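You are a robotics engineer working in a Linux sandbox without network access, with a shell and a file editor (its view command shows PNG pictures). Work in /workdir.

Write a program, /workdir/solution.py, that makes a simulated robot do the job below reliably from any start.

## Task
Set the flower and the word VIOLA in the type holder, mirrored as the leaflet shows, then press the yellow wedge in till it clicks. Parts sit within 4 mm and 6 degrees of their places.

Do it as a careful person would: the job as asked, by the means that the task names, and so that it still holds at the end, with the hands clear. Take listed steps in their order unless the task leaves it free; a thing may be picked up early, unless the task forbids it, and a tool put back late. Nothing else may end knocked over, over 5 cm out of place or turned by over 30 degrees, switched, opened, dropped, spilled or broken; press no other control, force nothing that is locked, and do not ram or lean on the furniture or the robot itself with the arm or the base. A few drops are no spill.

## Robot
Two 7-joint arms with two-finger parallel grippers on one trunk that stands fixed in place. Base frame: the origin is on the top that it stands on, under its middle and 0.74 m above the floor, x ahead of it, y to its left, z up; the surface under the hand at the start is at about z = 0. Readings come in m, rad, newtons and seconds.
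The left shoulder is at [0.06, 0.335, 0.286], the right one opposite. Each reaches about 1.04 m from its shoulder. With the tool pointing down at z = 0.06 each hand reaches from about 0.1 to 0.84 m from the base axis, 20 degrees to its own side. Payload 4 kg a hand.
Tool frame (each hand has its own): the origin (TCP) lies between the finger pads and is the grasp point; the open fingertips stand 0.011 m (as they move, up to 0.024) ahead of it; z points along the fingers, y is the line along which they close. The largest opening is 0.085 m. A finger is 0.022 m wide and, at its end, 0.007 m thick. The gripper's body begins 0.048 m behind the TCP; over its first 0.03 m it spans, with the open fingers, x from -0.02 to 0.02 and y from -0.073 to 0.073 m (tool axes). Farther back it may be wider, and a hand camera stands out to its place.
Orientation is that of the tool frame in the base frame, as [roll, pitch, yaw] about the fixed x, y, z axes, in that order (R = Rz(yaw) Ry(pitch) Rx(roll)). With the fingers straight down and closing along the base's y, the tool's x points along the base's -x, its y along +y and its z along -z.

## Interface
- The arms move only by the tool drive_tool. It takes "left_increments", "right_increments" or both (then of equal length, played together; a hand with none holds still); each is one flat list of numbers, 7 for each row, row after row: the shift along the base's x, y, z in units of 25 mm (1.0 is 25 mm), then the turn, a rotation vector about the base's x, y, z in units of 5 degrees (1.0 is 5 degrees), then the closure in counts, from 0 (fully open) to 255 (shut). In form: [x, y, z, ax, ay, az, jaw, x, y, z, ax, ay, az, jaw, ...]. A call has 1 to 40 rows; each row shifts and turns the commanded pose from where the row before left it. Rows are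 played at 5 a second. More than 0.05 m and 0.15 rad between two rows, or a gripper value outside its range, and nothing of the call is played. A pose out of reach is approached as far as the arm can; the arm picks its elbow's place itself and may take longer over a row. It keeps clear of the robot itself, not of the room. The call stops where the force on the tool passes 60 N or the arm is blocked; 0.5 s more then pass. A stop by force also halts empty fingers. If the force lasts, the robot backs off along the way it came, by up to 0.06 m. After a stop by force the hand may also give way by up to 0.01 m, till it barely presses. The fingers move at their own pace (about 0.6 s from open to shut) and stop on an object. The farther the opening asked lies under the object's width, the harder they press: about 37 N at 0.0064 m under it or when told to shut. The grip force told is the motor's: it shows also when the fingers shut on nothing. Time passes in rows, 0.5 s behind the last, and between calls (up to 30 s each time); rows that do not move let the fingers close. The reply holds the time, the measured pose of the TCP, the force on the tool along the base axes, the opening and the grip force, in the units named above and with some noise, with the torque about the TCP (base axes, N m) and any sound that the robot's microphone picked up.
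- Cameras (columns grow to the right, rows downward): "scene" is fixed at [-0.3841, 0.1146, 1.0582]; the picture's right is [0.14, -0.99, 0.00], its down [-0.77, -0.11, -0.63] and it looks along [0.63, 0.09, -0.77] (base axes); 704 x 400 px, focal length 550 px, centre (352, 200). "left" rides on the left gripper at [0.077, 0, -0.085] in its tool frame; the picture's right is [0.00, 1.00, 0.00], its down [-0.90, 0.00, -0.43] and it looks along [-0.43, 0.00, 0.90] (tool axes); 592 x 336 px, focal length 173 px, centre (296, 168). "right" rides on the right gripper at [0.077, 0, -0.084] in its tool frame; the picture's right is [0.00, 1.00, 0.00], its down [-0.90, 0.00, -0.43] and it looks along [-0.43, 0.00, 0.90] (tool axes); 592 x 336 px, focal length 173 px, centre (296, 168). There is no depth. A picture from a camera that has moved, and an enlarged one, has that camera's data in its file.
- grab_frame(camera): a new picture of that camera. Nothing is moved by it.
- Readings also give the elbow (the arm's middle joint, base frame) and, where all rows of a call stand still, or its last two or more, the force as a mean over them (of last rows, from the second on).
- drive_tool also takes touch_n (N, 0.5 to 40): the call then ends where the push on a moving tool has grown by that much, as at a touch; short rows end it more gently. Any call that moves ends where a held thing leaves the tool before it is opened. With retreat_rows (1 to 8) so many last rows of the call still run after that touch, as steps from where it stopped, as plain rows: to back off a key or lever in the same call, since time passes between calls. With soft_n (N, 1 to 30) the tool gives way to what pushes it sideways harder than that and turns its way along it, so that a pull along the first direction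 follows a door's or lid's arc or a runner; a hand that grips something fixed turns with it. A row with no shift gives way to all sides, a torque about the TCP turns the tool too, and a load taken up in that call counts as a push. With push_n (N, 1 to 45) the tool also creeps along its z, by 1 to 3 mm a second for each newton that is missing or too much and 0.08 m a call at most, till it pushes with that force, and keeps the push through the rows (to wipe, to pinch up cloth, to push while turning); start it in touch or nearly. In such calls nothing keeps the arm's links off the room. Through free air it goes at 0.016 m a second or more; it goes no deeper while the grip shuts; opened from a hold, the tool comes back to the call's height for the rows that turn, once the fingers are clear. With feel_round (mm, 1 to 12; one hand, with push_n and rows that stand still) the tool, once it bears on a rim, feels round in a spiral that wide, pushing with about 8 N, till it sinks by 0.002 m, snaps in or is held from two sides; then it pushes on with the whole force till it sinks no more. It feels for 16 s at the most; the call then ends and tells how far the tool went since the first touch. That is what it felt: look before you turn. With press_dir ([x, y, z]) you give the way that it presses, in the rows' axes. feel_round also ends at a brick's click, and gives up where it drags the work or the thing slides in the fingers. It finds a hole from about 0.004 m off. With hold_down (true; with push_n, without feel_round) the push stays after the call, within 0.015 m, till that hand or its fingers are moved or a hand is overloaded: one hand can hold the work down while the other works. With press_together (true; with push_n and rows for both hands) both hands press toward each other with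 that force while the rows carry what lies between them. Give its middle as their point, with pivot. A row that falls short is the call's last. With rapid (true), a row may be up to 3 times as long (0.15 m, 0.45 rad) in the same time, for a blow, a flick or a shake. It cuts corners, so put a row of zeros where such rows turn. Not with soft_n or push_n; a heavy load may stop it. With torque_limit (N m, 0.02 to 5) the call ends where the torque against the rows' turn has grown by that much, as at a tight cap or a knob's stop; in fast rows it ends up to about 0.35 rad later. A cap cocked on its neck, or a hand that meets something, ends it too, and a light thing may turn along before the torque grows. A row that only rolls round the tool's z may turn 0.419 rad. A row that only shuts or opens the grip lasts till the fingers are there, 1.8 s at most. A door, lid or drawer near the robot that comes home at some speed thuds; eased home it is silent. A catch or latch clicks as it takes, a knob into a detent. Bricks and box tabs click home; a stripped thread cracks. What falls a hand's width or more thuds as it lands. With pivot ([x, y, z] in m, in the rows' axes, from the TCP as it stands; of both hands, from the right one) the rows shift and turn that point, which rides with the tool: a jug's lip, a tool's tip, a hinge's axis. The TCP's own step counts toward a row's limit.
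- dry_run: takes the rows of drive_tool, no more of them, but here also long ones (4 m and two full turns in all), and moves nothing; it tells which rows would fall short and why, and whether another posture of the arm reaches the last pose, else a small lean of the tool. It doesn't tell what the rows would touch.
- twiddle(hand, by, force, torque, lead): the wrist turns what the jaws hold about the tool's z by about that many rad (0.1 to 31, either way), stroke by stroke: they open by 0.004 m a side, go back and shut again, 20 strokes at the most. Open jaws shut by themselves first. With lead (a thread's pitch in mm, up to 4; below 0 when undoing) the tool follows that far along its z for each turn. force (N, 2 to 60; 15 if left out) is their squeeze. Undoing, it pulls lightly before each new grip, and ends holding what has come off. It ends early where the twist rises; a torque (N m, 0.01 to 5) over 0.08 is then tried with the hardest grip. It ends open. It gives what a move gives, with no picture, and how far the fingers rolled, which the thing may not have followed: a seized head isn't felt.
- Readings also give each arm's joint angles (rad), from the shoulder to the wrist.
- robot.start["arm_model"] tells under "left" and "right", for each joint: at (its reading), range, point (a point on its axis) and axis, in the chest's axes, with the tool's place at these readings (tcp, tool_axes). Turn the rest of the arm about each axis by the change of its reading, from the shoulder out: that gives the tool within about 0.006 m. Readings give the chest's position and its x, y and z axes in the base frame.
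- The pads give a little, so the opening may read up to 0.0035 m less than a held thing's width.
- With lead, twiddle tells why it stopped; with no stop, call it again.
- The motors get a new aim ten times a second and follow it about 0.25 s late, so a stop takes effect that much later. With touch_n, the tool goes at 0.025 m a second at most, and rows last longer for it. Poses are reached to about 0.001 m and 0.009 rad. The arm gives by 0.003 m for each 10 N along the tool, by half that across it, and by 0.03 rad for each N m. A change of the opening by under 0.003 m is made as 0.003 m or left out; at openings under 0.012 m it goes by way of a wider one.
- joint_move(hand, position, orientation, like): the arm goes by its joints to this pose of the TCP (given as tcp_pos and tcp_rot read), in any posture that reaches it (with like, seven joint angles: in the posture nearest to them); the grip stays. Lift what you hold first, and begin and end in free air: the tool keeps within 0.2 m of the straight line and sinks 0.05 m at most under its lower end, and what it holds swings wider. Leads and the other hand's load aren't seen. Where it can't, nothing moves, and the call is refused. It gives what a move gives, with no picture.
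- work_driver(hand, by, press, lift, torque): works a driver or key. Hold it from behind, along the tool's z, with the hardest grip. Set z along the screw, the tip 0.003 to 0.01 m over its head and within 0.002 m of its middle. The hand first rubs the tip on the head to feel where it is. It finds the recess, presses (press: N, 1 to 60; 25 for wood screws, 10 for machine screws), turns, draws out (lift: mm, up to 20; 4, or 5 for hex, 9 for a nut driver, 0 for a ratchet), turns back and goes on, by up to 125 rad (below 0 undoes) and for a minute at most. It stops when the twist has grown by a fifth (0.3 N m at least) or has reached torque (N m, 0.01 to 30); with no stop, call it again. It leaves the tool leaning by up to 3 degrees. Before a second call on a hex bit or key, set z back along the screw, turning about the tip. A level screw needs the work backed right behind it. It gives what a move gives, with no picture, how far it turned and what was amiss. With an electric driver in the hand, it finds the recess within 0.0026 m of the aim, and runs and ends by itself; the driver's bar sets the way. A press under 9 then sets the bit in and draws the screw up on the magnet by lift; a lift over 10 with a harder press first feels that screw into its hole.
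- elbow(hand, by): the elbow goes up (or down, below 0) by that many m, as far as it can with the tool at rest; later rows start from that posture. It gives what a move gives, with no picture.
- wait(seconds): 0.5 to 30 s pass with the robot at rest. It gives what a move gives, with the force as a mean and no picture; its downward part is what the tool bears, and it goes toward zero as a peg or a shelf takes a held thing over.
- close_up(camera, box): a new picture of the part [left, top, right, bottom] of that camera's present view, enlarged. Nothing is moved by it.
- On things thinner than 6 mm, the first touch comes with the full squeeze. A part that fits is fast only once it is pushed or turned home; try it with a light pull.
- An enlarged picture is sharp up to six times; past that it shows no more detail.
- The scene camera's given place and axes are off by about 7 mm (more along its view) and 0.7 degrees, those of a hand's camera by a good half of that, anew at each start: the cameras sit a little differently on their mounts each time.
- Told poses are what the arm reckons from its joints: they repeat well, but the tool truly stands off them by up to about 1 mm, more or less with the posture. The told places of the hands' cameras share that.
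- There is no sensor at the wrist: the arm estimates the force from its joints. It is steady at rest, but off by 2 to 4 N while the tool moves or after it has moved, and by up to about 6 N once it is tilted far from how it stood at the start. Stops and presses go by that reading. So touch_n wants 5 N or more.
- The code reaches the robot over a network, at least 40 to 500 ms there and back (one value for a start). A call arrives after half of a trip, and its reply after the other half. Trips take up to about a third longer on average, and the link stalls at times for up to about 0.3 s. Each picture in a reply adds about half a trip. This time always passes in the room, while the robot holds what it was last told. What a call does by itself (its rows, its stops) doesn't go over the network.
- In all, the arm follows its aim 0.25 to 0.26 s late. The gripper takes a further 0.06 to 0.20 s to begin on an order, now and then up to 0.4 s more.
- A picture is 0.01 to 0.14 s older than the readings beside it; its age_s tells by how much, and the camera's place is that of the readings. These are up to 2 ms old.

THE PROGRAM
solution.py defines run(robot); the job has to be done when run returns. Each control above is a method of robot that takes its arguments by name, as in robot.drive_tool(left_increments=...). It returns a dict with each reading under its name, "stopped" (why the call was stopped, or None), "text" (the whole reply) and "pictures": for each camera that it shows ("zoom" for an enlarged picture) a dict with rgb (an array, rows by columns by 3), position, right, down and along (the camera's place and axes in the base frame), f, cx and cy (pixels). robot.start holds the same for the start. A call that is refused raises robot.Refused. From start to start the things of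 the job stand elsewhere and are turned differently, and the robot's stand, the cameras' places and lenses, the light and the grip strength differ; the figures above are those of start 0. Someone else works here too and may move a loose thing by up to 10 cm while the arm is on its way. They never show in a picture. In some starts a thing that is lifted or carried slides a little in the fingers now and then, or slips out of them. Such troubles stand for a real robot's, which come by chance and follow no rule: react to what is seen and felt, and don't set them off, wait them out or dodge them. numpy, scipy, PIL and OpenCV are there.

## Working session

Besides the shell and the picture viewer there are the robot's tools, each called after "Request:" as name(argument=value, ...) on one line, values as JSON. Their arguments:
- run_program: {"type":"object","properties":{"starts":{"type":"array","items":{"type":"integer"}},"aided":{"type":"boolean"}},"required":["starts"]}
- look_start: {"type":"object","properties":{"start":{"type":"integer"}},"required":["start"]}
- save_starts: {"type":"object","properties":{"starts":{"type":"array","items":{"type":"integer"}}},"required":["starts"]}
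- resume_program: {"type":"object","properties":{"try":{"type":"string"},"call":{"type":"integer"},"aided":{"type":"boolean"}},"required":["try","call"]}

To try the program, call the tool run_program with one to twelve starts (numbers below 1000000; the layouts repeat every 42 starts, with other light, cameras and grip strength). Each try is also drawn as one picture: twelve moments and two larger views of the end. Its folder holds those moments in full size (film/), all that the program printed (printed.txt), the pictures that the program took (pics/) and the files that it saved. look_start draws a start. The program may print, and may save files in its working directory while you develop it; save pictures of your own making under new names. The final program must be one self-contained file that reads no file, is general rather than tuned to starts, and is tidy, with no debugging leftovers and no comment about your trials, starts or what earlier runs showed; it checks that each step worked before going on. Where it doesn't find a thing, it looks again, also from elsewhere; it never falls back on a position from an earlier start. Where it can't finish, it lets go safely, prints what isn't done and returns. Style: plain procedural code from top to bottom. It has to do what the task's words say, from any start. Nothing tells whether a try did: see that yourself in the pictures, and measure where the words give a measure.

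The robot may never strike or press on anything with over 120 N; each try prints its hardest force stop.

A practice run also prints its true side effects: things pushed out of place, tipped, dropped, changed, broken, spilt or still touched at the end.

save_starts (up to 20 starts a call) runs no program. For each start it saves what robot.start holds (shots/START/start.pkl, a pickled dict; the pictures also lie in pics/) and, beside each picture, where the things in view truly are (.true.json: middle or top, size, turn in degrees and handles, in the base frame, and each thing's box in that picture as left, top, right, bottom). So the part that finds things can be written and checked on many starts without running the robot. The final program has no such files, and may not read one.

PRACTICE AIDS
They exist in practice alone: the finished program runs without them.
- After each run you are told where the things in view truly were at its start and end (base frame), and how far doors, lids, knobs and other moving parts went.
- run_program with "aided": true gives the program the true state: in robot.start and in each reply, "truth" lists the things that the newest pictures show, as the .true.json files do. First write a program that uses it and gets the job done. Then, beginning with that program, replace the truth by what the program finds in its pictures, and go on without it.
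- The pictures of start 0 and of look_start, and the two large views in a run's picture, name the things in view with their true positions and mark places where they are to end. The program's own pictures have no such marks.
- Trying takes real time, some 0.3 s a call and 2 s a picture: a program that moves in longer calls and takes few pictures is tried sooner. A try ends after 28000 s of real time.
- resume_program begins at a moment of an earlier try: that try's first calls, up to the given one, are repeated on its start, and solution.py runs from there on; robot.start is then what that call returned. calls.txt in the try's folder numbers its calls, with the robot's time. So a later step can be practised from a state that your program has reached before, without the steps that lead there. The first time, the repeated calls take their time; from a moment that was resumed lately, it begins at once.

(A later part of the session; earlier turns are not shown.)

View /workdir/m.png

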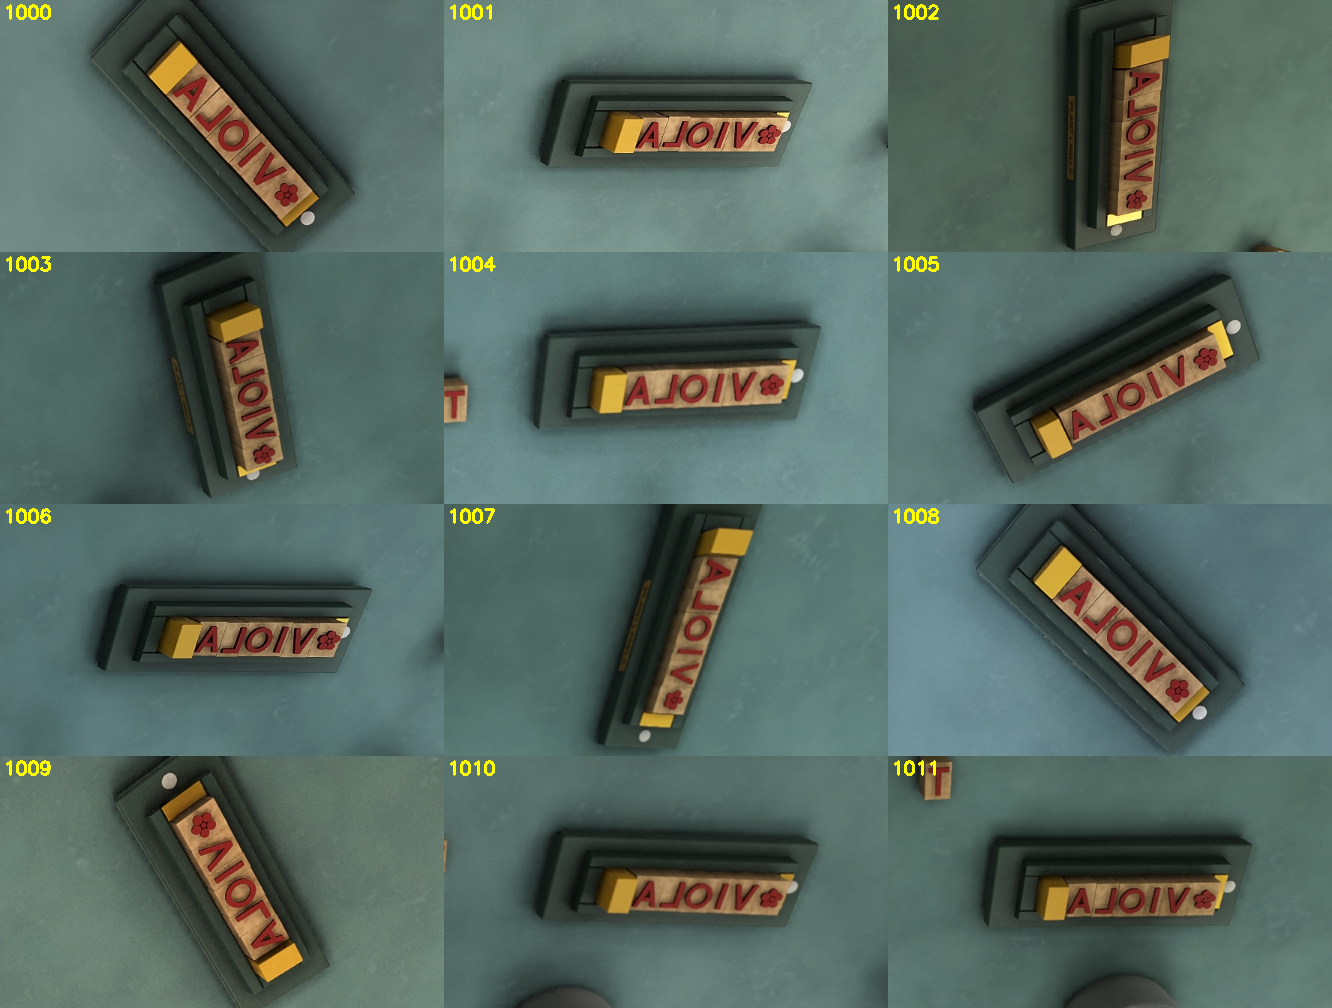

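Request:
run_program(starts=[1012,1013,1014,1015,1016,1017,1018,1019,1020,1021,1022,1023])

```text
start 1012: the program ran to its end; ended at 470 s after 232 calls; force stops 0; side effects: none; picture: runs/035_start1012/film.png
truly, at the start (base frame, m): type holder middle [0.19, 0.112, 0.014], turned -96.0 degrees; flower block middle [0.089, 0.121, 0.013], turned -172.0 degrees; letter v block middle [0.35, 0.345, 0.013], turned -35.0 degrees; letter i block middle [0.372, 0.182, 0.013], turned -156.0 degrees; letter o block middle [0.197, 0.272, 0.013], turned 76.0 degrees; letter l block middle [0.302, 0.158, 0.013], turned -27.0 degrees; letter a block middle [0.317, 0.252, 0.013], turned 160.0 degrees; yellow wedge middle [0.092, -0.019, 0.008], turned -1.0 degrees; leaflet middle [0.529, 0.087, 0.133], turned -94.0 degrees; letter f block middle [0.178, -0.08, 0.013], turned -96.0 degrees
truly, at the end (base frame, m): type holder middle [0.19, 0.112, 0.014], turned -96.0 degrees; flower block middle [0.183, 0.056, 0.029], turned -96.0 degrees; letter v block middle [0.186, 0.078, 0.029], turned -96.0 degrees; letter i block middle [0.188, 0.094, 0.029], turned -96.0 degrees; letter o block middle [0.19, 0.112, 0.029], turned 84.0 degrees; letter l block middle [0.192, 0.133, 0.029], turned -96.0 degrees; letter a block middle [0.194, 0.152, 0.029], turned -96.0 degrees; yellow wedge middle [0.196, 0.171, 0.031], turned -96.0 degrees
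The line is set and the wedge has clicked.

start 1013: the program ran to its end; ended at 338 s after 222 calls; force stops 0; side effects: none; picture: runs/035_start1013/film.png
truly, at the start (base frame, m): type holder middle [0.32, -0.164, 0.014], turned -180.0 degrees; flower block middle [0.202, -0.022, 0.013], turned -30.0 degrees; letter v block middle [0.194, 0.203, 0.013], turned 4.0 degrees; letter i block middle [0.373, -0.254, 0.013], turned 153.0 degrees; letter o block middle [0.281, -0.002, 0.013], turned -54.0 degrees; letter l block middle [0.256, 0.089, 0.013], turned 79.0 degrees; letter a block middle [0.323, -0.254, 0.013], turned 82.0 degrees; yellow wedge middle [0.079, -0.107, 0.008], turned 145.0 degrees; leaflet middle [0.574, -0.102, 0.133], turned -91.0 degrees; letter f block middle [0.178, -0.28, 0.013], turned -96.0 degrees; letter t block middle [0.178, 0.14, 0.013], turned -86.0 degrees
truly, at the end (base frame, m): type holder middle [0.32, -0.164, 0.014], turned -180.0 degrees; flower block middle [0.264, -0.163, 0.029], turned -180.0 degrees; letter v block middle [0.285, -0.164, 0.029], turned -180.0 degrees; letter i block middle [0.302, -0.164, 0.029], turned -180.0 degrees; letter o block middle [0.319, -0.164, 0.029], turned 0.0 degrees; letter l block middle [0.339, -0.164, 0.029], turned -179.0 degrees; letter a block middle [0.359, -0.164, 0.029], turned -179.0 degrees; yellow wedge middle [0.379, -0.164, 0.031], turned 180.0 degrees
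The line is set and the wedge has clicked.

start 1014: the program ran to its end; ended at 376 s after 235 calls; force stops 0; side effects: none; picture: runs/035_start1014/film.png
truly, at the start (base frame, m): type holder middle [0.271, 0.225, 0.014], turned -134.0 degrees; flower block middle [0.469, 0.221, 0.013], turned 118.0 degrees; letter v block middle [0.407, 0.186, 0.013], turned -90.0 degrees; letter i block middle [0.187, 0.104, 0.013], turned 70.0 degrees; letter o block middle [0.52, 0.317, 0.013], turned 105.0 degrees; letter l block middle [0.233, 0.052, 0.013], turned -87.0 degrees; letter a block middle [0.326, 0.108, 0.013], turned 13.0 degrees; yellow wedge middle [0.202, 0.295, 0.008], turned 55.0 degrees; leaflet middle [0.516, 0.013, 0.133], turned -143.0 degrees; letter t block middle [0.437, 0.398, 0.013], turned -131.0 degrees; letter f block middle [0.14, 0.1, 0.013], turned -141.0 degrees
truly, at the end (base frame, m): type holder middle [0.271, 0.225, 0.014], turned -134.0 degrees; flower block middle [0.232, 0.184, 0.029], turned -134.0 degrees; letter v block middle [0.247, 0.199, 0.029], turned -134.0 degrees; letter i block middle [0.259, 0.211, 0.029], turned 46.0 degrees; letter o block middle [0.271, 0.224, 0.029], turned 46.0 degrees; letter l block middle [0.285, 0.238, 0.029], turned -134.0 degrees; letter a block middle [0.298, 0.253, 0.029], turned -134.0 degrees; yellow wedge middle [0.312, 0.267, 0.031], turned -134.0 degrees
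The line is set and the wedge has clicked.

start 1015: the program ran to its end; ended at 307 s after 201 calls; force stops 0; side effects: none; picture: runs/035_start1015/film.png
truly, at the start (base frame, m): type holder middle [0.223, 0.421, 0.014], turned 51.0 degrees; flower block middle [0.298, 0.248, 0.013], turned 70.0 degrees; letter v block middle [0.438, 0.08, 0.013], turned -115.0 degrees; letter i block middle [0.412, 0.221, 0.013], turned -164.0 degrees; letter o block middle [0.349, 0.126, 0.013], turned 6.0 degrees; letter l block middle [0.302, 0.321, 0.013], turned 86.0 degrees; letter a block middle [0.198, 0.123, 0.013], turned 11.0 degrees; yellow wedge middle [0.125, 0.177, 0.008], turned 147.0 degrees; letter t block middle [0.437, 0.398, 0.013], turned -131.0 degrees; leaflet middle [0.599, 0.02, 0.133], turned -131.0 degrees; letter f block middle [0.14, 0.1, 0.013], turned -141.0 degrees
truly, at the end (base frame, m): type holder middle [0.223, 0.421, 0.014], turned 51.0 degrees; flower block middle [0.258, 0.465, 0.029], turned 51.0 degrees; letter v block middle [0.245, 0.448, 0.029], turned 51.0 degrees; letter i block middle [0.235, 0.436, 0.029], turned -129.0 degrees; letter o block middle [0.224, 0.422, 0.029], turned 51.0 degrees; letter l block middle [0.211, 0.406, 0.029], turned 51.0 degrees; letter a block middle [0.199, 0.391, 0.029], turned 51.0 degrees; yellow wedge middle [0.186, 0.375, 0.031], turned 51.0 degrees
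The line is set and the wedge has clicked.

start 1016: the program ran to its end; ended at 342 s after 226 calls; force stops 0; side effects: none; picture: runs/035_start1016/film.png
truly, at the start (base frame, m): type holder middle [0.275, -0.108, 0.014], turned 137.0 degrees; flower block middle [0.243, 0.113, 0.013], turned -128.0 degrees; letter v block middle [0.042, -0.075, 0.013], turned 117.0 degrees; letter i block middle [0.199, -0.243, 0.013], turned -72.0 degrees; letter o block middle [0.256, 0.176, 0.013], turned 24.0 degrees; letter l block middle [0.245, -0.296, 0.013], turned 70.0 degrees; letter a block middle [0.224, 0.051, 0.013], turned 118.0 degrees; yellow wedge middle [0.142, 0.071, 0.008], turned 122.0 degrees; leaflet middle [0.539, -0.152, 0.133], turned -94.0 degrees; letter t block middle [0.178, 0.14, 0.013], turned -86.0 degrees; letter f block middle [0.178, -0.28, 0.013], turned -96.0 degrees
truly, at the end (base frame, m): type holder middle [0.275, -0.108, 0.014], turned 137.0 degrees; flower block middle [0.234, -0.07, 0.029], turned 137.0 degrees; letter v block middle [0.25, -0.084, 0.029], turned 137.0 degrees; letter i block middle [0.262, -0.095, 0.029], turned 137.0 degrees; letter o block middle [0.275, -0.107, 0.029], turned -43.0 degrees; letter l block middle [0.289, -0.121, 0.029], turned 137.0 degrees; letter a block middle [0.304, -0.134, 0.029], turned 137.0 degrees; yellow wedge middle [0.319, -0.148, 0.031], turned -42.0 degrees
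The O slipped out of the fingers and is sought again.
The line is set and the wedge has clicked.

start 1017: the program ran to its end; ended at 357 s after 208 calls; force stops 0; side effects: none; picture: runs/035_start1017/film.png
truly, at the start (base frame, m): type holder middle [0.184, -0.004, 0.014], turned -78.0 degrees; flower block middle [0.385, 0.264, 0.013], turned 57.0 degrees; letter v block middle [0.022, 0.091, 0.013], turned 117.0 degrees; letter i block middle [0.268, -0.159, 0.013], turned -36.0 degrees; letter o block middle [0.082, -0.043, 0.013], turned -65.0 degrees; letter l block middle [0.317, -0.173, 0.013], turned -84.0 degrees; letter a block middle [0.012, -0.121, 0.013], turned 179.0 degrees; yellow wedge middle [0.045, 0.177, 0.008], turned 152.0 degrees; leaflet middle [0.547, -0.023, 0.133], turned -92.0 degrees; letter t block middle [0.178, 0.24, 0.013], turned -86.0 degrees; letter f block middle [0.178, -0.18, 0.013], turned -96.0 degrees
truly, at the end (base frame, m): type holder middle [0.184, -0.004, 0.014], turned -78.0 degrees; flower block middle [0.195, -0.06, 0.029], turned -78.0 degrees; letter v block middle [0.191, -0.038, 0.029], turned -78.0 degrees; letter i block middle [0.188, -0.022, 0.029], turned -78.0 degrees; letter o block middle [0.185, -0.005, 0.029], turned -78.0 degrees; letter l block middle [0.181, 0.015, 0.029], turned -78.0 degrees; letter a block middle [0.177, 0.034, 0.029], turned -78.0 degrees; yellow wedge middle [0.173, 0.054, 0.031], turned 102.0 degrees
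The line is set and the wedge has clicked.

start 1018: the program ran to its end; ended at 345 s after 233 calls; force stops 0; side effects: none; picture: runs/035_start1018/film.png
truly, at the start (base frame, m): type holder middle [0.088, 0.138, 0.014], turned -10.0 degrees; flower block middle [0.28, 0.266, 0.013], turned -37.0 degrees; letter v block middle [0.111, 0.241, 0.013], turned 21.0 degrees; letter i block middle [0.185, -0.143, 0.013], turned 152.0 degrees; letter o block middle [0.237, -0.035, 0.013], turned -134.0 degrees; letter l block middle [0.388, 0.227, 0.013], turned 149.0 degrees; letter a block middle [0.242, 0.05, 0.013], turned -146.0 degrees; yellow wedge middle [0.239, 0.185, 0.008], turned 13.0 degrees; leaflet middle [0.574, 0.071, 0.133], turned -79.0 degrees; letter f block middle [0.228, -0.13, 0.013], turned -96.0 degrees; letter t block middle [0.228, 0.29, 0.013], turned -86.0 degrees
truly, at the end (base frame, m): type holder middle [0.088, 0.138, 0.014], turned -10.0 degrees; flower block middle [0.143, 0.127, 0.029], turned -10.0 degrees; letter v block middle [0.122, 0.132, 0.029], turned -10.0 degrees; letter i block middle [0.106, 0.135, 0.029], turned 170.0 degrees; letter o block middle [0.088, 0.137, 0.029], turned 170.0 degrees; letter l block middle [0.069, 0.141, 0.029], turned -10.0 degrees; letter a block middle [0.05, 0.145, 0.029], turned -10.0 degrees; yellow wedge middle [0.03, 0.149, 0.031], turned -10.0 degrees
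The O slipped out of the fingers and is sought again.
The line is set and the wedge has clicked.

start 1019: the program ran to its end; ended at 490 s after 294 calls; force stops 0; side effects: none; picture: runs/035_start1019/film.png
truly, at the start (base frame, m): type holder middle [0.188, 0.18, 0.014], turned -90.0 degrees; flower block middle [0.27, 0.185, 0.013], turned 126.0 degrees; letter v block middle [0.161, 0.443, 0.013], turned -169.0 degrees; letter i block middle [0.319, 0.217, 0.013], turned -116.0 degrees; letter o block middle [0.327, 0.15, 0.013], turned 158.0 degrees; letter l block middle [0.286, -0.025, 0.013], turned 77.0 degrees; letter a block middle [0.109, 0.025, 0.013], turned -159.0 degrees; yellow wedge middle [0.088, 0.147, 0.008], turned -152.0 degrees; leaflet middle [0.519, 0.062, 0.133], turned -79.0 degrees; letter f block middle [0.178, -0.03, 0.013], turned -96.0 degrees; letter t block middle [0.178, 0.39, 0.013], turned -86.0 degrees
truly, at the end (base frame, m): type holder middle [0.188, 0.18, 0.014], turned -90.0 degrees; flower block middle [0.188, 0.124, 0.029], turned -90.0 degrees; letter v block middle [0.187, 0.145, 0.029], turned -90.0 degrees; letter i block middle [0.187, 0.162, 0.029], turned -90.0 degrees; letter o block middle [0.187, 0.179, 0.029], turned 90.0 degrees; letter l block middle [0.188, 0.199, 0.029], turned -90.0 degrees; letter a block middle [0.188, 0.218, 0.029], turned -90.0 degrees; yellow wedge middle [0.188, 0.239, 0.031], turned -90.0 degrees
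The V slipped out of the fingers and is sought again.
The line is set and the wedge has clicked.

start 1020: the program ran to its end; ended at 339 s after 214 calls; force stops 0; side effects: none; picture: runs/035_start1020/film.png
truly, at the start (base frame, m): type holder middle [0.207, 0.153, 0.014], turned -94.0 degrees; flower block middle [0.131, 0.147, 0.013], turned 30.0 degrees; letter v block middle [0.211, -0.007, 0.013], turned -1.0 degrees; letter i block middle [0.037, 0.148, 0.013], turned -95.0 degrees; letter o block middle [0.271, -0.028, 0.013], turned -164.0 degrees; letter l block middle [0.064, 0.227, 0.013], turned 90.0 degrees; letter a block middle [0.118, -0.038, 0.013], turned 25.0 degrees; yellow wedge middle [0.311, 0.094, 0.008], turned -106.0 degrees; leaflet middle [0.536, 0.114, 0.133], turned -73.0 degrees; letter f block middle [0.178, -0.08, 0.013], turned -96.0 degrees; letter t block middle [0.178, 0.34, 0.013], turned -86.0 degrees
truly, at the end (base frame, m): type holder middle [0.207, 0.153, 0.014], turned -94.0 degrees; flower block middle [0.202, 0.097, 0.029], turned -94.0 degrees; letter v block middle [0.204, 0.118, 0.029], turned -94.0 degrees; letter i block middle [0.205, 0.135, 0.029], turned -94.0 degrees; letter o block middle [0.206, 0.152, 0.029], turned -94.0 degrees; letter l block middle [0.208, 0.172, 0.029], turned -94.0 degrees; letter a block middle [0.209, 0.191, 0.029], turned -94.0 degrees; yellow wedge middle [0.211, 0.212, 0.031], turned 86.0 degrees
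The line is set and the wedge has clicked.

start 1021: the program ran to its end; ended at 351 s after 229 calls; force stops 0; side effects: none; picture: runs/035_start1021/film.png
truly, at the start (base frame, m): type holder middle [0.188, 0.08, 0.014], turned -90.0 degrees; flower block middle [0.257, 0.054, 0.013], turned 15.0 degrees; letter v block middle [0.336, 0.23, 0.013], turned 173.0 degrees; letter i block middle [0.108, 0.014, 0.013], turned 176.0 degrees; letter o block middle [0.219, 0.246, 0.013], turned 80.0 degrees; letter l block middle [0.369, -0.05, 0.013], turned 4.0 degrees; letter a block middle [0.263, -0.106, 0.013], turned 10.0 degrees; yellow wedge middle [0.208, 0.359, 0.008], turned 0.0 degrees; leaflet middle [0.544, -0.004, 0.133], turned -104.0 degrees; letter f block middle [0.178, -0.13, 0.013], turned -96.0 degrees
truly, at the end (base frame, m): type holder middle [0.188, 0.08, 0.014], turned -90.0 degrees; flower block middle [0.188, 0.023, 0.029], turned -90.0 degrees; letter v block middle [0.188, 0.045, 0.029], turned -90.0 degrees; letter i block middle [0.188, 0.061, 0.029], turned 90.0 degrees; letter o block middle [0.188, 0.079, 0.029], turned 90.0 degrees; letter l block middle [0.188, 0.099, 0.029], turned -90.0 degrees; letter a block middle [0.188, 0.118, 0.029], turned -90.0 degrees; yellow wedge middle [0.188, 0.139, 0.031], turned -90.0 degrees
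The line is set and the wedge has clicked.

start 1022: the program ran to its end; ended at 316 s after 209 calls; force stops 0; side effects: none; picture: runs/035_start1022/film.png
truly, at the start (base frame, m): type holder middle [0.323, 0.131, 0.014], turned 135.0 degrees; flower block middle [0.386, 0.292, 0.013], turned 26.0 degrees; letter v block middle [0.46, 0.157, 0.013], turned -28.0 degrees; letter i block middle [0.292, 0.265, 0.013], turned -72.0 degrees; letter o block middle [0.311, 0.323, 0.013], turned 112.0 degrees; letter l block middle [0.366, 0.204, 0.013], turned -150.0 degrees; letter a block middle [0.217, 0.086, 0.013], turned 9.0 degrees; yellow wedge middle [0.159, 0.326, 0.008], turned -96.0 degrees; leaflet middle [0.622, 0.022, 0.133], turned -135.0 degrees; letter t block middle [0.437, 0.397, 0.013], turned -131.0 degrees; letter f block middle [0.14, 0.1, 0.013], turned -141.0 degrees
truly, at the end (base frame, m): type holder middle [0.323, 0.131, 0.014], turned 135.0 degrees; flower block middle [0.284, 0.171, 0.029], turned 135.0 degrees; letter v block middle [0.298, 0.156, 0.029], turned 135.0 degrees; letter i block middle [0.31, 0.144, 0.029], turned -45.0 degrees; letter o block middle [0.323, 0.132, 0.029], turned 135.0 degrees; letter l block middle [0.337, 0.117, 0.029], turned 135.0 degrees; letter a block middle [0.351, 0.104, 0.029], turned 135.0 degrees; yellow wedge middle [0.365, 0.089, 0.031], turned 135.0 degrees
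The line is set and the wedge has clicked.

start 1023: the program ran to its end; ended at 317 s after 208 calls; force stops 0; side effects: none; picture: runs/035_start1023/film.png
truly, at the start (base frame, m): type holder middle [0.235, 0.151, 0.014], turned -100.0 degrees; flower block middle [0.231, 0.312, 0.013], turned -90.0 degrees; letter v block middle [0.373, 0.227, 0.013], turned 104.0 degrees; letter i block middle [0.413, 0.133, 0.013], turned -35.0 degrees; letter o block middle [0.32, 0.161, 0.013], turned -76.0 degrees; letter l block middle [0.125, 0.114, 0.013], turned -45.0 degrees; letter a block middle [0.403, 0.268, 0.013], turned -88.0 degrees; yellow wedge middle [0.343, 0.021, 0.008], turned 21.0 degrees; leaflet middle [0.581, 0.139, 0.133], turned -95.0 degrees; letter f block middle [0.228, -0.03, 0.013], turned -96.0 degrees; letter t block middle [0.228, 0.39, 0.013], turned -86.0 degrees
truly, at the end (base frame, m): type holder middle [0.235, 0.151, 0.014], turned -100.0 degrees; flower block middle [0.226, 0.095, 0.029], turned -100.0 degrees; letter v block middle [0.23, 0.116, 0.029], turned -100.0 degrees; letter i block middle [0.232, 0.133, 0.029], turned -100.0 degrees; letter o block middle [0.235, 0.15, 0.029], turned -100.0 degrees; letter l block middle [0.239, 0.17, 0.029], turned -100.0 degrees; letter a block middle [0.242, 0.189, 0.029], turned -100.0 degrees; yellow wedge middle [0.245, 0.209, 0.031], turned -99.0 degrees
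The line is set and the wedge has clicked.
```

Request:
run_program(starts=[1024,1025,1026,1027,1028,1029,1030,1031,1032])

```text
start 1024: the program ran to its end; ended at 403 s after 213 calls; force stops 0; side effects: none; picture: runs/036_start1024/film.png
truly, at the start (base frame, m): type holder middle [0.265, -0.193, 0.014], turned -172.0 degrees; flower block middle [0.133, 0.113, 0.013], turned 0.0 degrees; letter v block middle [0.366, 0.15, 0.013], turned -119.0 degrees; letter i block middle [0.296, -0.347, 0.013], turned -100.0 degrees; letter o block middle [0.066, -0.204, 0.013], turned -66.0 degrees; letter l block middle [0.194, 0.032, 0.013], turned -116.0 degrees; letter a block middle [0.241, -0.052, 0.013], turned 115.0 degrees; yellow wedge middle [0.303, 0.023, 0.008], turned -71.0 degrees; leaflet middle [0.506, -0.103, 0.133], turned -93.0 degrees; letter t block middle [0.178, 0.14, 0.013], turned -86.0 degrees; letter f block middle [0.178, -0.28, 0.013], turned -96.0 degrees
truly, at the end (base frame, m): type holder middle [0.265, -0.193, 0.014], turned -172.0 degrees; flower block middle [0.209, -0.2, 0.029], turned -172.0 degrees; letter v block middle [0.23, -0.198, 0.029], turned -172.0 degrees; letter i block middle [0.246, -0.195, 0.029], turned -172.0 degrees; letter o block middle [0.264, -0.193, 0.029], turned 8.0 degrees; letter l block middle [0.284, -0.19, 0.029], turned -172.0 degrees; letter a block middle [0.303, -0.188, 0.029], turned -173.0 degrees; yellow wedge middle [0.323, -0.185, 0.031], turned -173.0 degrees
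The line is set and the wedge has clicked.

start 1025: the program ran to its end; ended at 350 s after 227 calls; force stops 0; side effects: none; picture: runs/036_start1025/film.png
truly, at the start (base frame, m): type holder middle [0.19, -0.045, 0.014], turned 88.0 degrees; flower block middle [0.301, -0.034, 0.013], turned -117.0 degrees; letter v block middle [0.334, 0.217, 0.013], turned -59.0 degrees; letter i block middle [0.271, -0.161, 0.013], turned 102.0 degrees; letter o block middle [0.154, 0.104, 0.013], turned -43.0 degrees; letter l block middle [0.344, 0.145, 0.013], turned -151.0 degrees; letter a block middle [0.032, 0.102, 0.013], turned -81.0 degrees; yellow wedge middle [0.258, 0.177, 0.008], turned -149.0 degrees; leaflet middle [0.567, -0.035, 0.133], turned -91.0 degrees; letter f block middle [0.178, -0.18, 0.013], turned -96.0 degrees; letter t block middle [0.178, 0.24, 0.013], turned -86.0 degrees
truly, at the end (base frame, m): type holder middle [0.19, -0.045, 0.014], turned 88.0 degrees; flower block middle [0.191, 0.012, 0.029], turned 88.0 degrees; letter v block middle [0.191, -0.01, 0.029], turned 88.0 degrees; letter i block middle [0.191, -0.026, 0.029], turned 88.0 degrees; letter o block middle [0.19, -0.044, 0.029], turned -92.0 degrees; letter l block middle [0.189, -0.064, 0.029], turned 88.0 degrees; letter a block middle [0.189, -0.083, 0.029], turned 88.0 degrees; yellow wedge middle [0.188, -0.104, 0.031], turned 88.0 degrees
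The flower slipped out of the fingers and is sought again.
The line is set and the wedge has clicked.

start 1026: the program ran to its end; ended at 344 s after 211 calls; force stops 0; side effects: none; picture: runs/036_start1026/film.png
truly, at the start (base frame, m): type holder middle [0.377, -0.077, 0.014], turned -172.0 degrees; flower block middle [0.291, -0.229, 0.013], turned -148.0 degrees; letter v block middle [0.316, 0.188, 0.013], turned 58.0 degrees; letter i block middle [0.18, 0.056, 0.013], turned -144.0 degrees; letter o block middle [0.239, 0.056, 0.013], turned -118.0 degrees; letter l block middle [0.437, 0.122, 0.013], turned -168.0 degrees; letter a block middle [0.069, -0.066, 0.013], turned 85.0 degrees; yellow wedge middle [0.385, 0.182, 0.008], turned 40.0 degrees; leaflet middle [0.597, -0.055, 0.133], turned -90.0 degrees; letter t block middle [0.228, 0.19, 0.013], turned -86.0 degrees; letter f block middle [0.228, -0.23, 0.013], turned -96.0 degrees
truly, at the end (base frame, m): type holder middle [0.377, -0.077, 0.014], turned -172.0 degrees; flower block middle [0.321, -0.085, 0.029], turned -172.0 degrees; letter v block middle [0.342, -0.083, 0.029], turned -172.0 degrees; letter i block middle [0.359, -0.08, 0.029], turned -172.0 degrees; letter o block middle [0.376, -0.078, 0.029], turned -172.0 degrees; letter l block middle [0.396, -0.075, 0.029], turned -173.0 degrees; letter a block middle [0.415, -0.072, 0.029], turned -173.0 degrees; yellow wedge middle [0.436, -0.069, 0.031], turned -172.0 degrees
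The line is set and the wedge has clicked.

start 1027: the program ran to its end; ended at 295 s after 205 calls; force stops 0; side effects: none; picture: runs/036_start1027/film.png
truly, at the start (base frame, m): type holder middle [0.242, -0.079, 0.014], turned 99.0 degrees; flower block middle [0.123, -0.133, 0.013], turned 94.0 degrees; letter v block middle [0.186, 0.066, 0.013], turned -86.0 degrees; letter i block middle [0.364, -0.114, 0.013], turned 138.0 degrees; letter o block middle [0.332, -0.064, 0.013], turned 100.0 degrees; letter l block middle [0.343, -0.227, 0.013], turned 82.0 degrees; letter a block middle [0.145, -0.014, 0.013], turned -125.0 degrees; yellow wedge middle [0.379, -0.01, 0.008], turned 108.0 degrees; letter t block middle [0.228, 0.09, 0.013], turned -86.0 degrees; leaflet middle [0.567, -0.111, 0.133], turned -80.0 degrees; letter f block middle [0.228, -0.33, 0.013], turned -96.0 degrees
truly, at the end (base frame, m): type holder middle [0.242, -0.079, 0.014], turned 99.0 degrees; flower block middle [0.234, -0.023, 0.029], turned 99.0 degrees; letter v block middle [0.237, -0.045, 0.029], turned 99.0 degrees; letter i block middle [0.24, -0.061, 0.029], turned 99.0 degrees; letter o block middle [0.242, -0.078, 0.029], turned 99.0 degrees; letter l block middle [0.245, -0.098, 0.029], turned 99.0 degrees; letter a block middle [0.248, -0.117, 0.029], turned 99.0 degrees; yellow wedge middle [0.251, -0.138, 0.031], turned 99.0 degrees
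The line is set and the wedge has clicked.

start 1028: the program ran to its end; ended at 438 s after 264 calls; force stops 0; side effects: none; picture: runs/036_start1028/film.png
truly, at the start (base frame, m): type holder middle [0.173, -0.177, 0.014], turned -95.0 degrees; flower block middle [0.222, -0.009, 0.013], turned 32.0 degrees; letter v block middle [0.289, -0.202, 0.013], turned 161.0 degrees; letter o block middle [0.161, -0.006, 0.013], turned -107.0 degrees; letter l block middle [0.065, -0.117, 0.013], turned -71.0 degrees; letter a block middle [0.308, -0.15, 0.013], turned 76.0 degrees; yellow wedge middle [0.297, -0.262, 0.008], turned 22.0 degrees; letter t block middle [0.178, 0.04, 0.013], turned -86.0 degrees; leaflet middle [0.503, -0.263, 0.133], turned -95.0 degrees; letter f block middle [0.178, -0.38, 0.013], turned -96.0 degrees
truly, at the end (base frame, m): type holder middle [0.173, -0.177, 0.014], turned -95.0 degrees; flower block middle [0.168, -0.234, 0.029], turned -95.0 degrees; letter v block middle [0.17, -0.212, 0.029], turned -95.0 degrees; letter i block middle [0.171, -0.196, 0.029], turned 85.0 degrees; letter o block middle [0.173, -0.178, 0.029], turned -95.0 degrees; letter l block middle [0.174, -0.158, 0.029], turned -95.0 degrees; letter a block middle [0.176, -0.139, 0.029], turned -95.0 degrees; yellow wedge middle [0.178, -0.119, 0.031], turned 85.0 degrees
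The A slipped out of the fingers and is sought again.
The line is set and the wedge has clicked.

start 1029: the program ran to its end; ended at 425 s after 233 calls; force stops 0; side effects: none; picture: runs/036_start1029/film.png
truly, at the start (base frame, m): type holder middle [0.263, -0.137, 0.014], turned -93.0 degrees; flower block middle [0.438, -0.097, 0.013], turned 0.0 degrees; letter v block middle [0.148, 0.16, 0.013], turned 81.0 degrees; letter i block middle [0.39, -0.259, 0.013], turned -131.0 degrees; letter o block middle [0.193, 0.002, 0.013], turned -97.0 degrees; letter l block middle [0.393, -0.205, 0.013], turned -47.0 degrees; letter a block middle [0.185, -0.074, 0.013], turned -77.0 degrees; yellow wedge middle [0.332, 0.2, 0.008], turned -175.0 degrees; letter f block middle [0.228, -0.33, 0.013], turned -96.0 degrees; leaflet middle [0.644, -0.043, 0.133], turned -88.0 degrees; letter t block middle [0.228, 0.09, 0.013], turned -86.0 degrees
truly, at the end (base frame, m): type holder middle [0.263, -0.137, 0.014], turned -93.0 degrees; flower block middle [0.26, -0.193, 0.029], turned -93.0 degrees; letter v block middle [0.261, -0.172, 0.029], turned -93.0 degrees; letter i block middle [0.262, -0.155, 0.029], turned -93.0 degrees; letter o block middle [0.263, -0.138, 0.029], turned -93.0 degrees; letter l block middle [0.265, -0.118, 0.029], turned -94.0 degrees; letter a block middle [0.265, -0.098, 0.029], turned -94.0 degrees; yellow wedge middle [0.267, -0.078, 0.031], turned -93.0 degrees
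The wedge slipped out of the fingers and is sought again.
The line is set and the wedge has clicked.

start 1030: the program ran to its end; ended at 311 s after 206 calls; force stops 0; side effects: none; picture: runs/036_start1030/film.png
truly, at the start (base frame, m): type holder middle [0.295, 0.08, 0.014], turned -64.0 degrees; flower block middle [0.381, 0.319, 0.013], turned 156.0 degrees; letter v block middle [0.509, 0.218, 0.013], turned 102.0 degrees; letter i block middle [0.512, 0.346, 0.013], turned -121.0 degrees; letter o block middle [0.444, 0.181, 0.013], turned 67.0 degrees; letter l block middle [0.331, 0.28, 0.013], turned -45.0 degrees; letter a block middle [0.395, 0.126, 0.013], turned 92.0 degrees; yellow wedge middle [0.185, 0.322, 0.008], turned -116.0 degrees; letter t block middle [0.437, 0.398, 0.013], turned -131.0 degrees; leaflet middle [0.598, 0.05, 0.133], turned -132.0 degrees; letter f block middle [0.14, 0.1, 0.013], turned -141.0 degrees
truly, at the end (base frame, m): type holder middle [0.295, 0.08, 0.014], turned -64.0 degrees; flower block middle [0.32, 0.029, 0.029], turned -64.0 degrees; letter v block middle [0.31, 0.048, 0.029], turned -64.0 degrees; letter i block middle [0.303, 0.063, 0.029], turned 116.0 degrees; letter o block middle [0.295, 0.079, 0.029], turned 116.0 degrees; letter l block middle [0.287, 0.097, 0.029], turned -64.0 degrees; letter a block middle [0.278, 0.115, 0.029], turned -64.0 degrees; yellow wedge middle [0.269, 0.133, 0.031], turned -64.0 degrees
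The line is set and the wedge has clicked.

start 1031: the program ran to its end; ended at 399 s after 220 calls; force stops 0; side effects: none; picture: runs/036_start1031/film.png
truly, at the start (base frame, m): type holder middle [0.283, -0.116, 0.014], turned 94.0 degrees; flower block middle [0.182, -0.276, 0.013], turned -172.0 degrees; letter v block middle [0.387, -0.172, 0.013], turned 78.0 degrees; letter i block middle [0.392, -0.119, 0.013], turned 168.0 degrees; letter o block middle [0.122, -0.005, 0.013], turned 157.0 degrees; letter l block middle [0.346, -0.347, 0.013], turned 179.0 degrees; letter a block middle [0.177, -0.224, 0.013], turned -13.0 degrees; yellow wedge middle [0.429, -0.015, 0.008], turned -117.0 degrees; letter t block middle [0.228, 0.09, 0.013], turned -86.0 degrees; leaflet middle [0.643, -0.153, 0.133], turned -92.0 degrees; letter f block middle [0.228, -0.33, 0.013], turned -96.0 degrees
truly, at the end (base frame, m): type holder middle [0.283, -0.116, 0.014], turned 94.0 degrees; flower block middle [0.279, -0.06, 0.029], turned 94.0 degrees; letter v block middle [0.28, -0.081, 0.029], turned 94.0 degrees; letter i block middle [0.281, -0.098, 0.029], turned -87.0 degrees; letter o block middle [0.282, -0.115, 0.029], turned 93.0 degrees; letter l block middle [0.284, -0.135, 0.029], turned 93.0 degrees; letter a block middle [0.285, -0.155, 0.029], turned 92.0 degrees; yellow wedge middle [0.286, -0.175, 0.031], turned 94.0 degrees
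The line is set and the wedge has clicked.

start 1032: the program ran to its end; ended at 362 s after 238 calls; force stops 0; side effects: none; picture: runs/036_start1032/film.png
truly, at the start (base frame, m): type holder middle [0.314, 0.283, 0.014], turned -129.0 degrees; flower block middle [0.202, 0.349, 0.013], turned 67.0 degrees; letter v block middle [0.263, 0.438, 0.013], turned 123.0 degrees; letter i block middle [0.402, 0.205, 0.013], turned 53.0 degrees; letter o block middle [0.307, 0.14, 0.013], turned 154.0 degrees; letter l block middle [0.299, 0.399, 0.013], turned -93.0 degrees; letter a block middle [0.171, 0.166, 0.013], turned 68.0 degrees; yellow wedge middle [0.351, 0.192, 0.008], turned 136.0 degrees; leaflet middle [0.602, 0.003, 0.133], turned -142.0 degrees; letter t block middle [0.437, 0.398, 0.013], turned -131.0 degrees; letter f block middle [0.14, 0.1, 0.013], turned -141.0 degrees
truly, at the end (base frame, m): type holder middle [0.314, 0.283, 0.014], turned -129.0 degrees; flower block middle [0.278, 0.239, 0.029], turned -129.0 degrees; letter v block middle [0.292, 0.256, 0.029], turned -129.0 degrees; letter i block middle [0.303, 0.269, 0.029], turned 51.0 degrees; letter o block middle [0.313, 0.283, 0.029], turned -129.0 degrees; letter l block middle [0.327, 0.298, 0.029], turned -128.0 degrees; letter a block middle [0.339, 0.313, 0.029], turned -127.0 degrees; yellow wedge middle [0.352, 0.329, 0.031], turned -130.0 degrees
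The wedge slipped out of the fingers and is sought again.
The wedge slipped out of the fingers and is sought again.
The line is set and the wedge has clicked.
```

Request:
run_program(starts=[1033,1034,1035,1036,1037,1038,1039,1040,1041])

```text
start 1033: the program ran to its end; ended at 363 s after 242 calls; force stops 0; side effects: none; picture: runs/037_start1033/film.png
truly, at the start (base frame, m): type holder middle [0.179, 0.001, 0.014], turned 174.0 degrees; flower block middle [0.249, -0.215, 0.013], turned 72.0 degrees; letter v block middle [0.243, 0.121, 0.013], turned -26.0 degrees; letter i block middle [0.255, -0.086, 0.013], turned -130.0 degrees; letter o block middle [0.28, -0.147, 0.013], turned 118.0 degrees; letter l block middle [0.209, -0.116, 0.013], turned 167.0 degrees; letter a block middle [0.174, -0.216, 0.013], turned -164.0 degrees; yellow wedge middle [0.321, 0.15, 0.008], turned -34.0 degrees; leaflet middle [0.566, -0.133, 0.133], turned -81.0 degrees; letter t block middle [0.178, 0.14, 0.013], turned -86.0 degrees; letter f block middle [0.178, -0.28, 0.013], turned -96.0 degrees
truly, at the end (base frame, m): type holder middle [0.179, 0.001, 0.014], turned 174.0 degrees; flower block middle [0.123, 0.007, 0.029], turned 174.0 degrees; letter v block middle [0.144, 0.005, 0.029], turned 174.0 degrees; letter i block middle [0.161, 0.003, 0.029], turned 174.0 degrees; letter o block middle [0.178, 0.001, 0.029], turned 174.0 degrees; letter l block middle [0.198, -0.001, 0.029], turned 174.0 degrees; letter a block middle [0.217, -0.003, 0.029], turned 174.0 degrees; yellow wedge middle [0.238, -0.005, 0.031], turned 174.0 degrees
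The line is set and the wedge has clicked.

start 1034: the program ran to its end; ended at 378 s after 216 calls; force stops 0; side effects: none; picture: runs/037_start1034/film.png
truly, at the start (base frame, m): type holder middle [0.219, -0.062, 0.014], turned -94.0 degrees; flower block middle [0.312, -0.048, 0.013], turned -40.0 degrees; letter v block middle [0.225, 0.12, 0.013], turned 162.0 degrees; letter i block middle [-0.022, -0.168, 0.013], turned 111.0 degrees; letter o block middle [0.123, 0.033, 0.013], turned 110.0 degrees; letter l block middle [0.116, -0.069, 0.013], turned -156.0 degrees; letter a block middle [0.279, -0.194, 0.013], turned 3.0 degrees; yellow wedge middle [0.321, 0.075, 0.008], turned 77.0 degrees; leaflet middle [0.542, -0.075, 0.133], turned -104.0 degrees; letter t block middle [0.178, 0.14, 0.013], turned -86.0 degrees
truly, at the end (base frame, m): type holder middle [0.219, -0.062, 0.014], turned -94.0 degrees; flower block middle [0.216, -0.118, 0.029], turned -94.0 degrees; letter v block middle [0.217, -0.097, 0.029], turned -93.0 degrees; letter i block middle [0.219, -0.08, 0.029], turned 87.0 degrees; letter o block middle [0.219, -0.063, 0.029], turned 87.0 degrees; letter l block middle [0.22, -0.043, 0.029], turned -93.0 degrees; letter a block middle [0.222, -0.023, 0.029], turned -93.0 degrees; yellow wedge middle [0.223, -0.003, 0.031], turned -93.0 degrees
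The line is set and the wedge has clicked.

start 1035: the program ran to its end; ended at 373 s after 217 calls; force stops 0; side effects: none; picture: runs/037_start1035/film.png
truly, at the start (base frame, m): type holder middle [0.339, 0.273, 0.014], turned -146.0 degrees; flower block middle [0.189, 0.334, 0.013], turned -21.0 degrees; letter v block middle [0.244, 0.306, 0.013], turned 93.0 degrees; letter i block middle [0.133, -0.042, 0.013], turned -7.0 degrees; letter o block middle [0.164, 0.266, 0.013], turned -15.0 degrees; letter l block middle [0.378, 0.159, 0.013], turned 124.0 degrees; letter a block middle [0.243, 0.164, 0.013], turned -125.0 degrees; yellow wedge middle [0.123, 0.164, 0.008], turned -117.0 degrees; leaflet middle [0.49, 0.003, 0.133], turned -144.0 degrees; letter t block middle [0.437, 0.398, 0.013], turned -131.0 degrees; letter f block middle [0.14, 0.1, 0.013], turned -141.0 degrees
truly, at the end (base frame, m): type holder middle [0.339, 0.273, 0.014], turned -146.0 degrees; flower block middle [0.292, 0.242, 0.029], turned -145.0 degrees; letter v block middle [0.31, 0.254, 0.029], turned -145.0 degrees; letter i block middle [0.324, 0.263, 0.029], turned 35.0 degrees; letter o block middle [0.338, 0.273, 0.029], turned -145.0 degrees; letter l block middle [0.355, 0.284, 0.029], turned -145.0 degrees; letter a block middle [0.371, 0.295, 0.029], turned -145.0 degrees; yellow wedge middle [0.388, 0.307, 0.031], turned -144.0 degrees
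The line is set and the wedge has clicked.

start 1036: the program ran to its end; ended at 414 s after 246 calls; force stops 0; side effects: none; picture: runs/037_start1036/film.png
truly, at the start (base frame, m): type holder middle [0.203, 0.154, 0.014], turned -98.0 degrees; flower block middle [0.309, 0.194, 0.013], turned -147.0 degrees; letter v block middle [0.314, 0.139, 0.013], turned 125.0 degrees; letter i block middle [0.234, -0.075, 0.013], turned -177.0 degrees; letter o block middle [0.181, 0.438, 0.013], turned 81.0 degrees; letter l block middle [0.117, 0.157, 0.013], turned 85.0 degrees; yellow wedge middle [0.068, 0.139, 0.008], turned -84.0 degrees; leaflet middle [0.505, 0.252, 0.133], turned -92.0 degrees; letter f block middle [0.178, -0.03, 0.013], turned -96.0 degrees; letter t block middle [0.178, 0.39, 0.013], turned -86.0 degrees
truly, at the end (base frame, m): type holder middle [0.203, 0.154, 0.014], turned -98.0 degrees; flower block middle [0.196, 0.098, 0.029], turned -98.0 degrees; letter v block middle [0.198, 0.119, 0.029], turned -98.0 degrees; letter i block middle [0.2, 0.135, 0.029], turned -98.0 degrees; letter o block middle [0.203, 0.153, 0.029], turned -98.0 degrees; letter l block middle [0.205, 0.173, 0.029], turned -98.0 degrees; letter a block middle [0.207, 0.192, 0.029], turned -98.0 degrees; yellow wedge middle [0.21, 0.212, 0.031], turned 83.0 degrees
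The line is set and the wedge has clicked.

start 1037: the program ran to its end; ended at 322 s after 210 calls; force stops 0; side effects: none; picture: runs/037_start1037/film.png
truly, at the start (base frame, m): type holder middle [0.275, 0.501, 0.014], turned -24.0 degrees; flower block middle [0.28, 0.202, 0.013], turned -122.0 degrees; letter v block middle [0.248, 0.095, 0.013], turned -92.0 degrees; letter i block middle [0.161, 0.022, 0.013], turned 72.0 degrees; letter o block middle [0.176, 0.155, 0.013], turned -151.0 degrees; letter l block middle [0.423, 0.191, 0.013], turned -68.0 degrees; letter a block middle [0.09, 0.084, 0.013], turned 11.0 degrees; yellow wedge middle [0.293, 0.384, 0.008], turned -76.0 degrees; leaflet middle [0.584, 0.052, 0.133], turned -89.0 degrees; letter f block middle [0.178, -0.03, 0.013], turned -96.0 degrees; letter t block middle [0.178, 0.39, 0.013], turned -86.0 degrees
truly, at the end (base frame, m): type holder middle [0.275, 0.501, 0.014], turned -24.0 degrees; flower block middle [0.326, 0.477, 0.029], turned -24.0 degrees; letter v block middle [0.307, 0.486, 0.029], turned -24.0 degrees; letter i block middle [0.292, 0.493, 0.029], turned 156.0 degrees; letter o block middle [0.276, 0.5, 0.029], turned 156.0 degrees; letter l block middle [0.257, 0.508, 0.029], turned -24.0 degrees; letter a block middle [0.24, 0.517, 0.029], turned -24.0 degrees; yellow wedge middle [0.474, 0.161, 0.015], turned 3.0 degrees
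The wedge slipped out of the fingers and is sought again.
Not done, because the wedge cannot be reached. Still to set: wedge.

start 1038: the program ran to its end; ended at 430 s after 249 calls; force stops 0; side effects: none; picture: runs/037_start1038/film.png
truly, at the start (base frame, m): type holder middle [0.166, -0.128, 0.014], turned -106.0 degrees; flower block middle [0.291, -0.047, 0.013], turned -17.0 degrees; letter v block middle [0.304, -0.221, 0.013], turned 116.0 degrees; letter i block middle [0.334, -0.143, 0.013], turned 92.0 degrees; letter o block middle [0.036, -0.245, 0.013], turned -169.0 degrees; letter l block middle [0.288, -0.138, 0.013], turned -124.0 degrees; letter a block middle [0.234, -0.31, 0.013], turned 15.0 degrees; yellow wedge middle [0.252, 0.066, 0.008], turned -109.0 degrees; leaflet middle [0.535, -0.095, 0.133], turned -103.0 degrees; letter t block middle [0.178, 0.04, 0.013], turned -86.0 degrees; letter f block middle [0.178, -0.38, 0.013], turned -96.0 degrees
truly, at the end (base frame, m): type holder middle [0.166, -0.128, 0.014], turned -106.0 degrees; flower block middle [0.151, -0.182, 0.029], turned -106.0 degrees; letter v block middle [0.157, -0.161, 0.029], turned -106.0 degrees; letter i block middle [0.161, -0.146, 0.029], turned -106.0 degrees; letter o block middle [0.166, -0.129, 0.029], turned -106.0 degrees; letter l block middle [0.172, -0.109, 0.029], turned -106.0 degrees; letter a block middle [0.177, -0.091, 0.029], turned -106.0 degrees; yellow wedge middle [0.183, -0.071, 0.031], turned 74.0 degrees
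The line is set and the wedge has clicked.

start 1039: the program ran to its end; ended at 352 s after 241 calls; force stops 0; side effects: none; picture: runs/037_start1039/film.png
truly, at the start (base frame, m): type holder middle [0.223, 0.022, 0.014], turned -108.0 degrees; flower block middle [0.306, 0.246, 0.013], turned -91.0 degrees; letter v block middle [0.293, 0.18, 0.013], turned -106.0 degrees; letter i block middle [0.37, 0.202, 0.013], turned 86.0 degrees; letter o block middle [0.45, 0.279, 0.013], turned 139.0 degrees; letter l block middle [0.325, -0.069, 0.013], turned 153.0 degrees; letter a block middle [0.398, 0.031, 0.013], turned -22.0 degrees; yellow wedge middle [0.309, -0.216, 0.008], turned 17.0 degrees; leaflet middle [0.583, -0.047, 0.133], turned -93.0 degrees; letter t block middle [0.228, 0.29, 0.013], turned -86.0 degrees; letter f block middle [0.228, -0.13, 0.013], turned -96.0 degrees
truly, at the end (base frame, m): type holder middle [0.223, 0.022, 0.014], turned -108.0 degrees; flower block middle [0.205, -0.031, 0.029], turned -108.0 degrees; letter v block middle [0.212, -0.011, 0.029], turned -108.0 degrees; letter i block middle [0.217, 0.005, 0.029], turned 72.0 degrees; letter o block middle [0.223, 0.021, 0.029], turned 72.0 degrees; letter l block middle [0.228, 0.041, 0.029], turned -108.0 degrees; letter a block middle [0.235, 0.059, 0.029], turned -108.0 degrees; yellow wedge middle [0.241, 0.079, 0.031], turned 73.0 degrees
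The wedge slipped out of the fingers and is sought again.
The line is set and the wedge has clicked.

start 1040: the program ran to its end; ended at 382 s after 228 calls; force stops 0; side effects: none; picture: runs/037_start1040/film.png
truly, at the start (base frame, m): type holder middle [0.284, 0.237, 0.014], turned -126.0 degrees; flower block middle [0.551, 0.39, 0.013], turned -110.0 degrees; letter v block middle [0.421, 0.185, 0.013], turned 144.0 degrees; letter i block middle [0.357, 0.106, 0.013], turned -165.0 degrees; letter o block middle [0.223, 0.099, 0.013], turned 127.0 degrees; letter l block middle [0.092, 0.162, 0.013], turned -130.0 degrees; letter a block middle [0.363, 0.169, 0.013], turned 135.0 degrees; yellow wedge middle [0.502, 0.333, 0.008], turned 91.0 degrees; leaflet middle [0.57, 0.03, 0.133], turned -122.0 degrees; letter f block middle [0.14, 0.1, 0.013], turned -141.0 degrees; letter t block middle [0.437, 0.398, 0.013], turned -131.0 degrees
truly, at the end (base frame, m): type holder middle [0.284, 0.237, 0.014], turned -126.0 degrees; flower block middle [0.251, 0.192, 0.029], turned -126.0 degrees; letter v block middle [0.263, 0.209, 0.029], turned -126.0 degrees; letter i block middle [0.273, 0.223, 0.029], turned -126.0 degrees; letter o block middle [0.283, 0.237, 0.029], turned 54.0 degrees; letter l block middle [0.295, 0.253, 0.029], turned -126.0 degrees; letter a block middle [0.306, 0.269, 0.029], turned -126.0 degrees; yellow wedge middle [0.319, 0.285, 0.031], turned -125.0 degrees
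The line is set and the wedge has clicked.

start 1041: the program ran to its end; ended at 303 s after 217 calls; force stops 0; side effects: none; picture: runs/037_start1041/film.png
truly, at the start (base frame, m): type holder middle [0.306, 0.363, 0.014], turned -37.0 degrees; flower block middle [0.256, 0.133, 0.013], turned -81.0 degrees; letter v block middle [0.423, 0.268, 0.013], turned -126.0 degrees; letter i block middle [0.255, 0.291, 0.013], turned 2.0 degrees; letter o block middle [0.412, 0.191, 0.013], turned -126.0 degrees; letter l block middle [0.134, 0.229, 0.013], turned 19.0 degrees; letter a block middle [0.345, 0.17, 0.013], turned -40.0 degrees; yellow wedge middle [0.494, 0.331, 0.008], turned -142.0 degrees; letter t block middle [0.437, 0.397, 0.013], turned -131.0 degrees; leaflet middle [0.638, 0.054, 0.133], turned -137.0 degrees; letter f block middle [0.14, 0.1, 0.013], turned -141.0 degrees
truly, at the end (base frame, m): type holder middle [0.306, 0.363, 0.014], turned -37.0 degrees; flower block middle [0.351, 0.328, 0.029], turned -37.0 degrees; letter v block middle [0.333, 0.341, 0.029], turned -37.0 degrees; letter i block middle [0.32, 0.352, 0.029], turned -37.0 degrees; letter o block middle [0.306, 0.362, 0.029], turned -37.0 degrees; letter l block middle [0.29, 0.374, 0.029], turned -37.0 degrees; letter a block middle [0.275, 0.385, 0.029], turned -37.0 degrees; yellow wedge middle [0.258, 0.398, 0.031], turned -36.0 degrees
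The line is set and the wedge has clicked.
```

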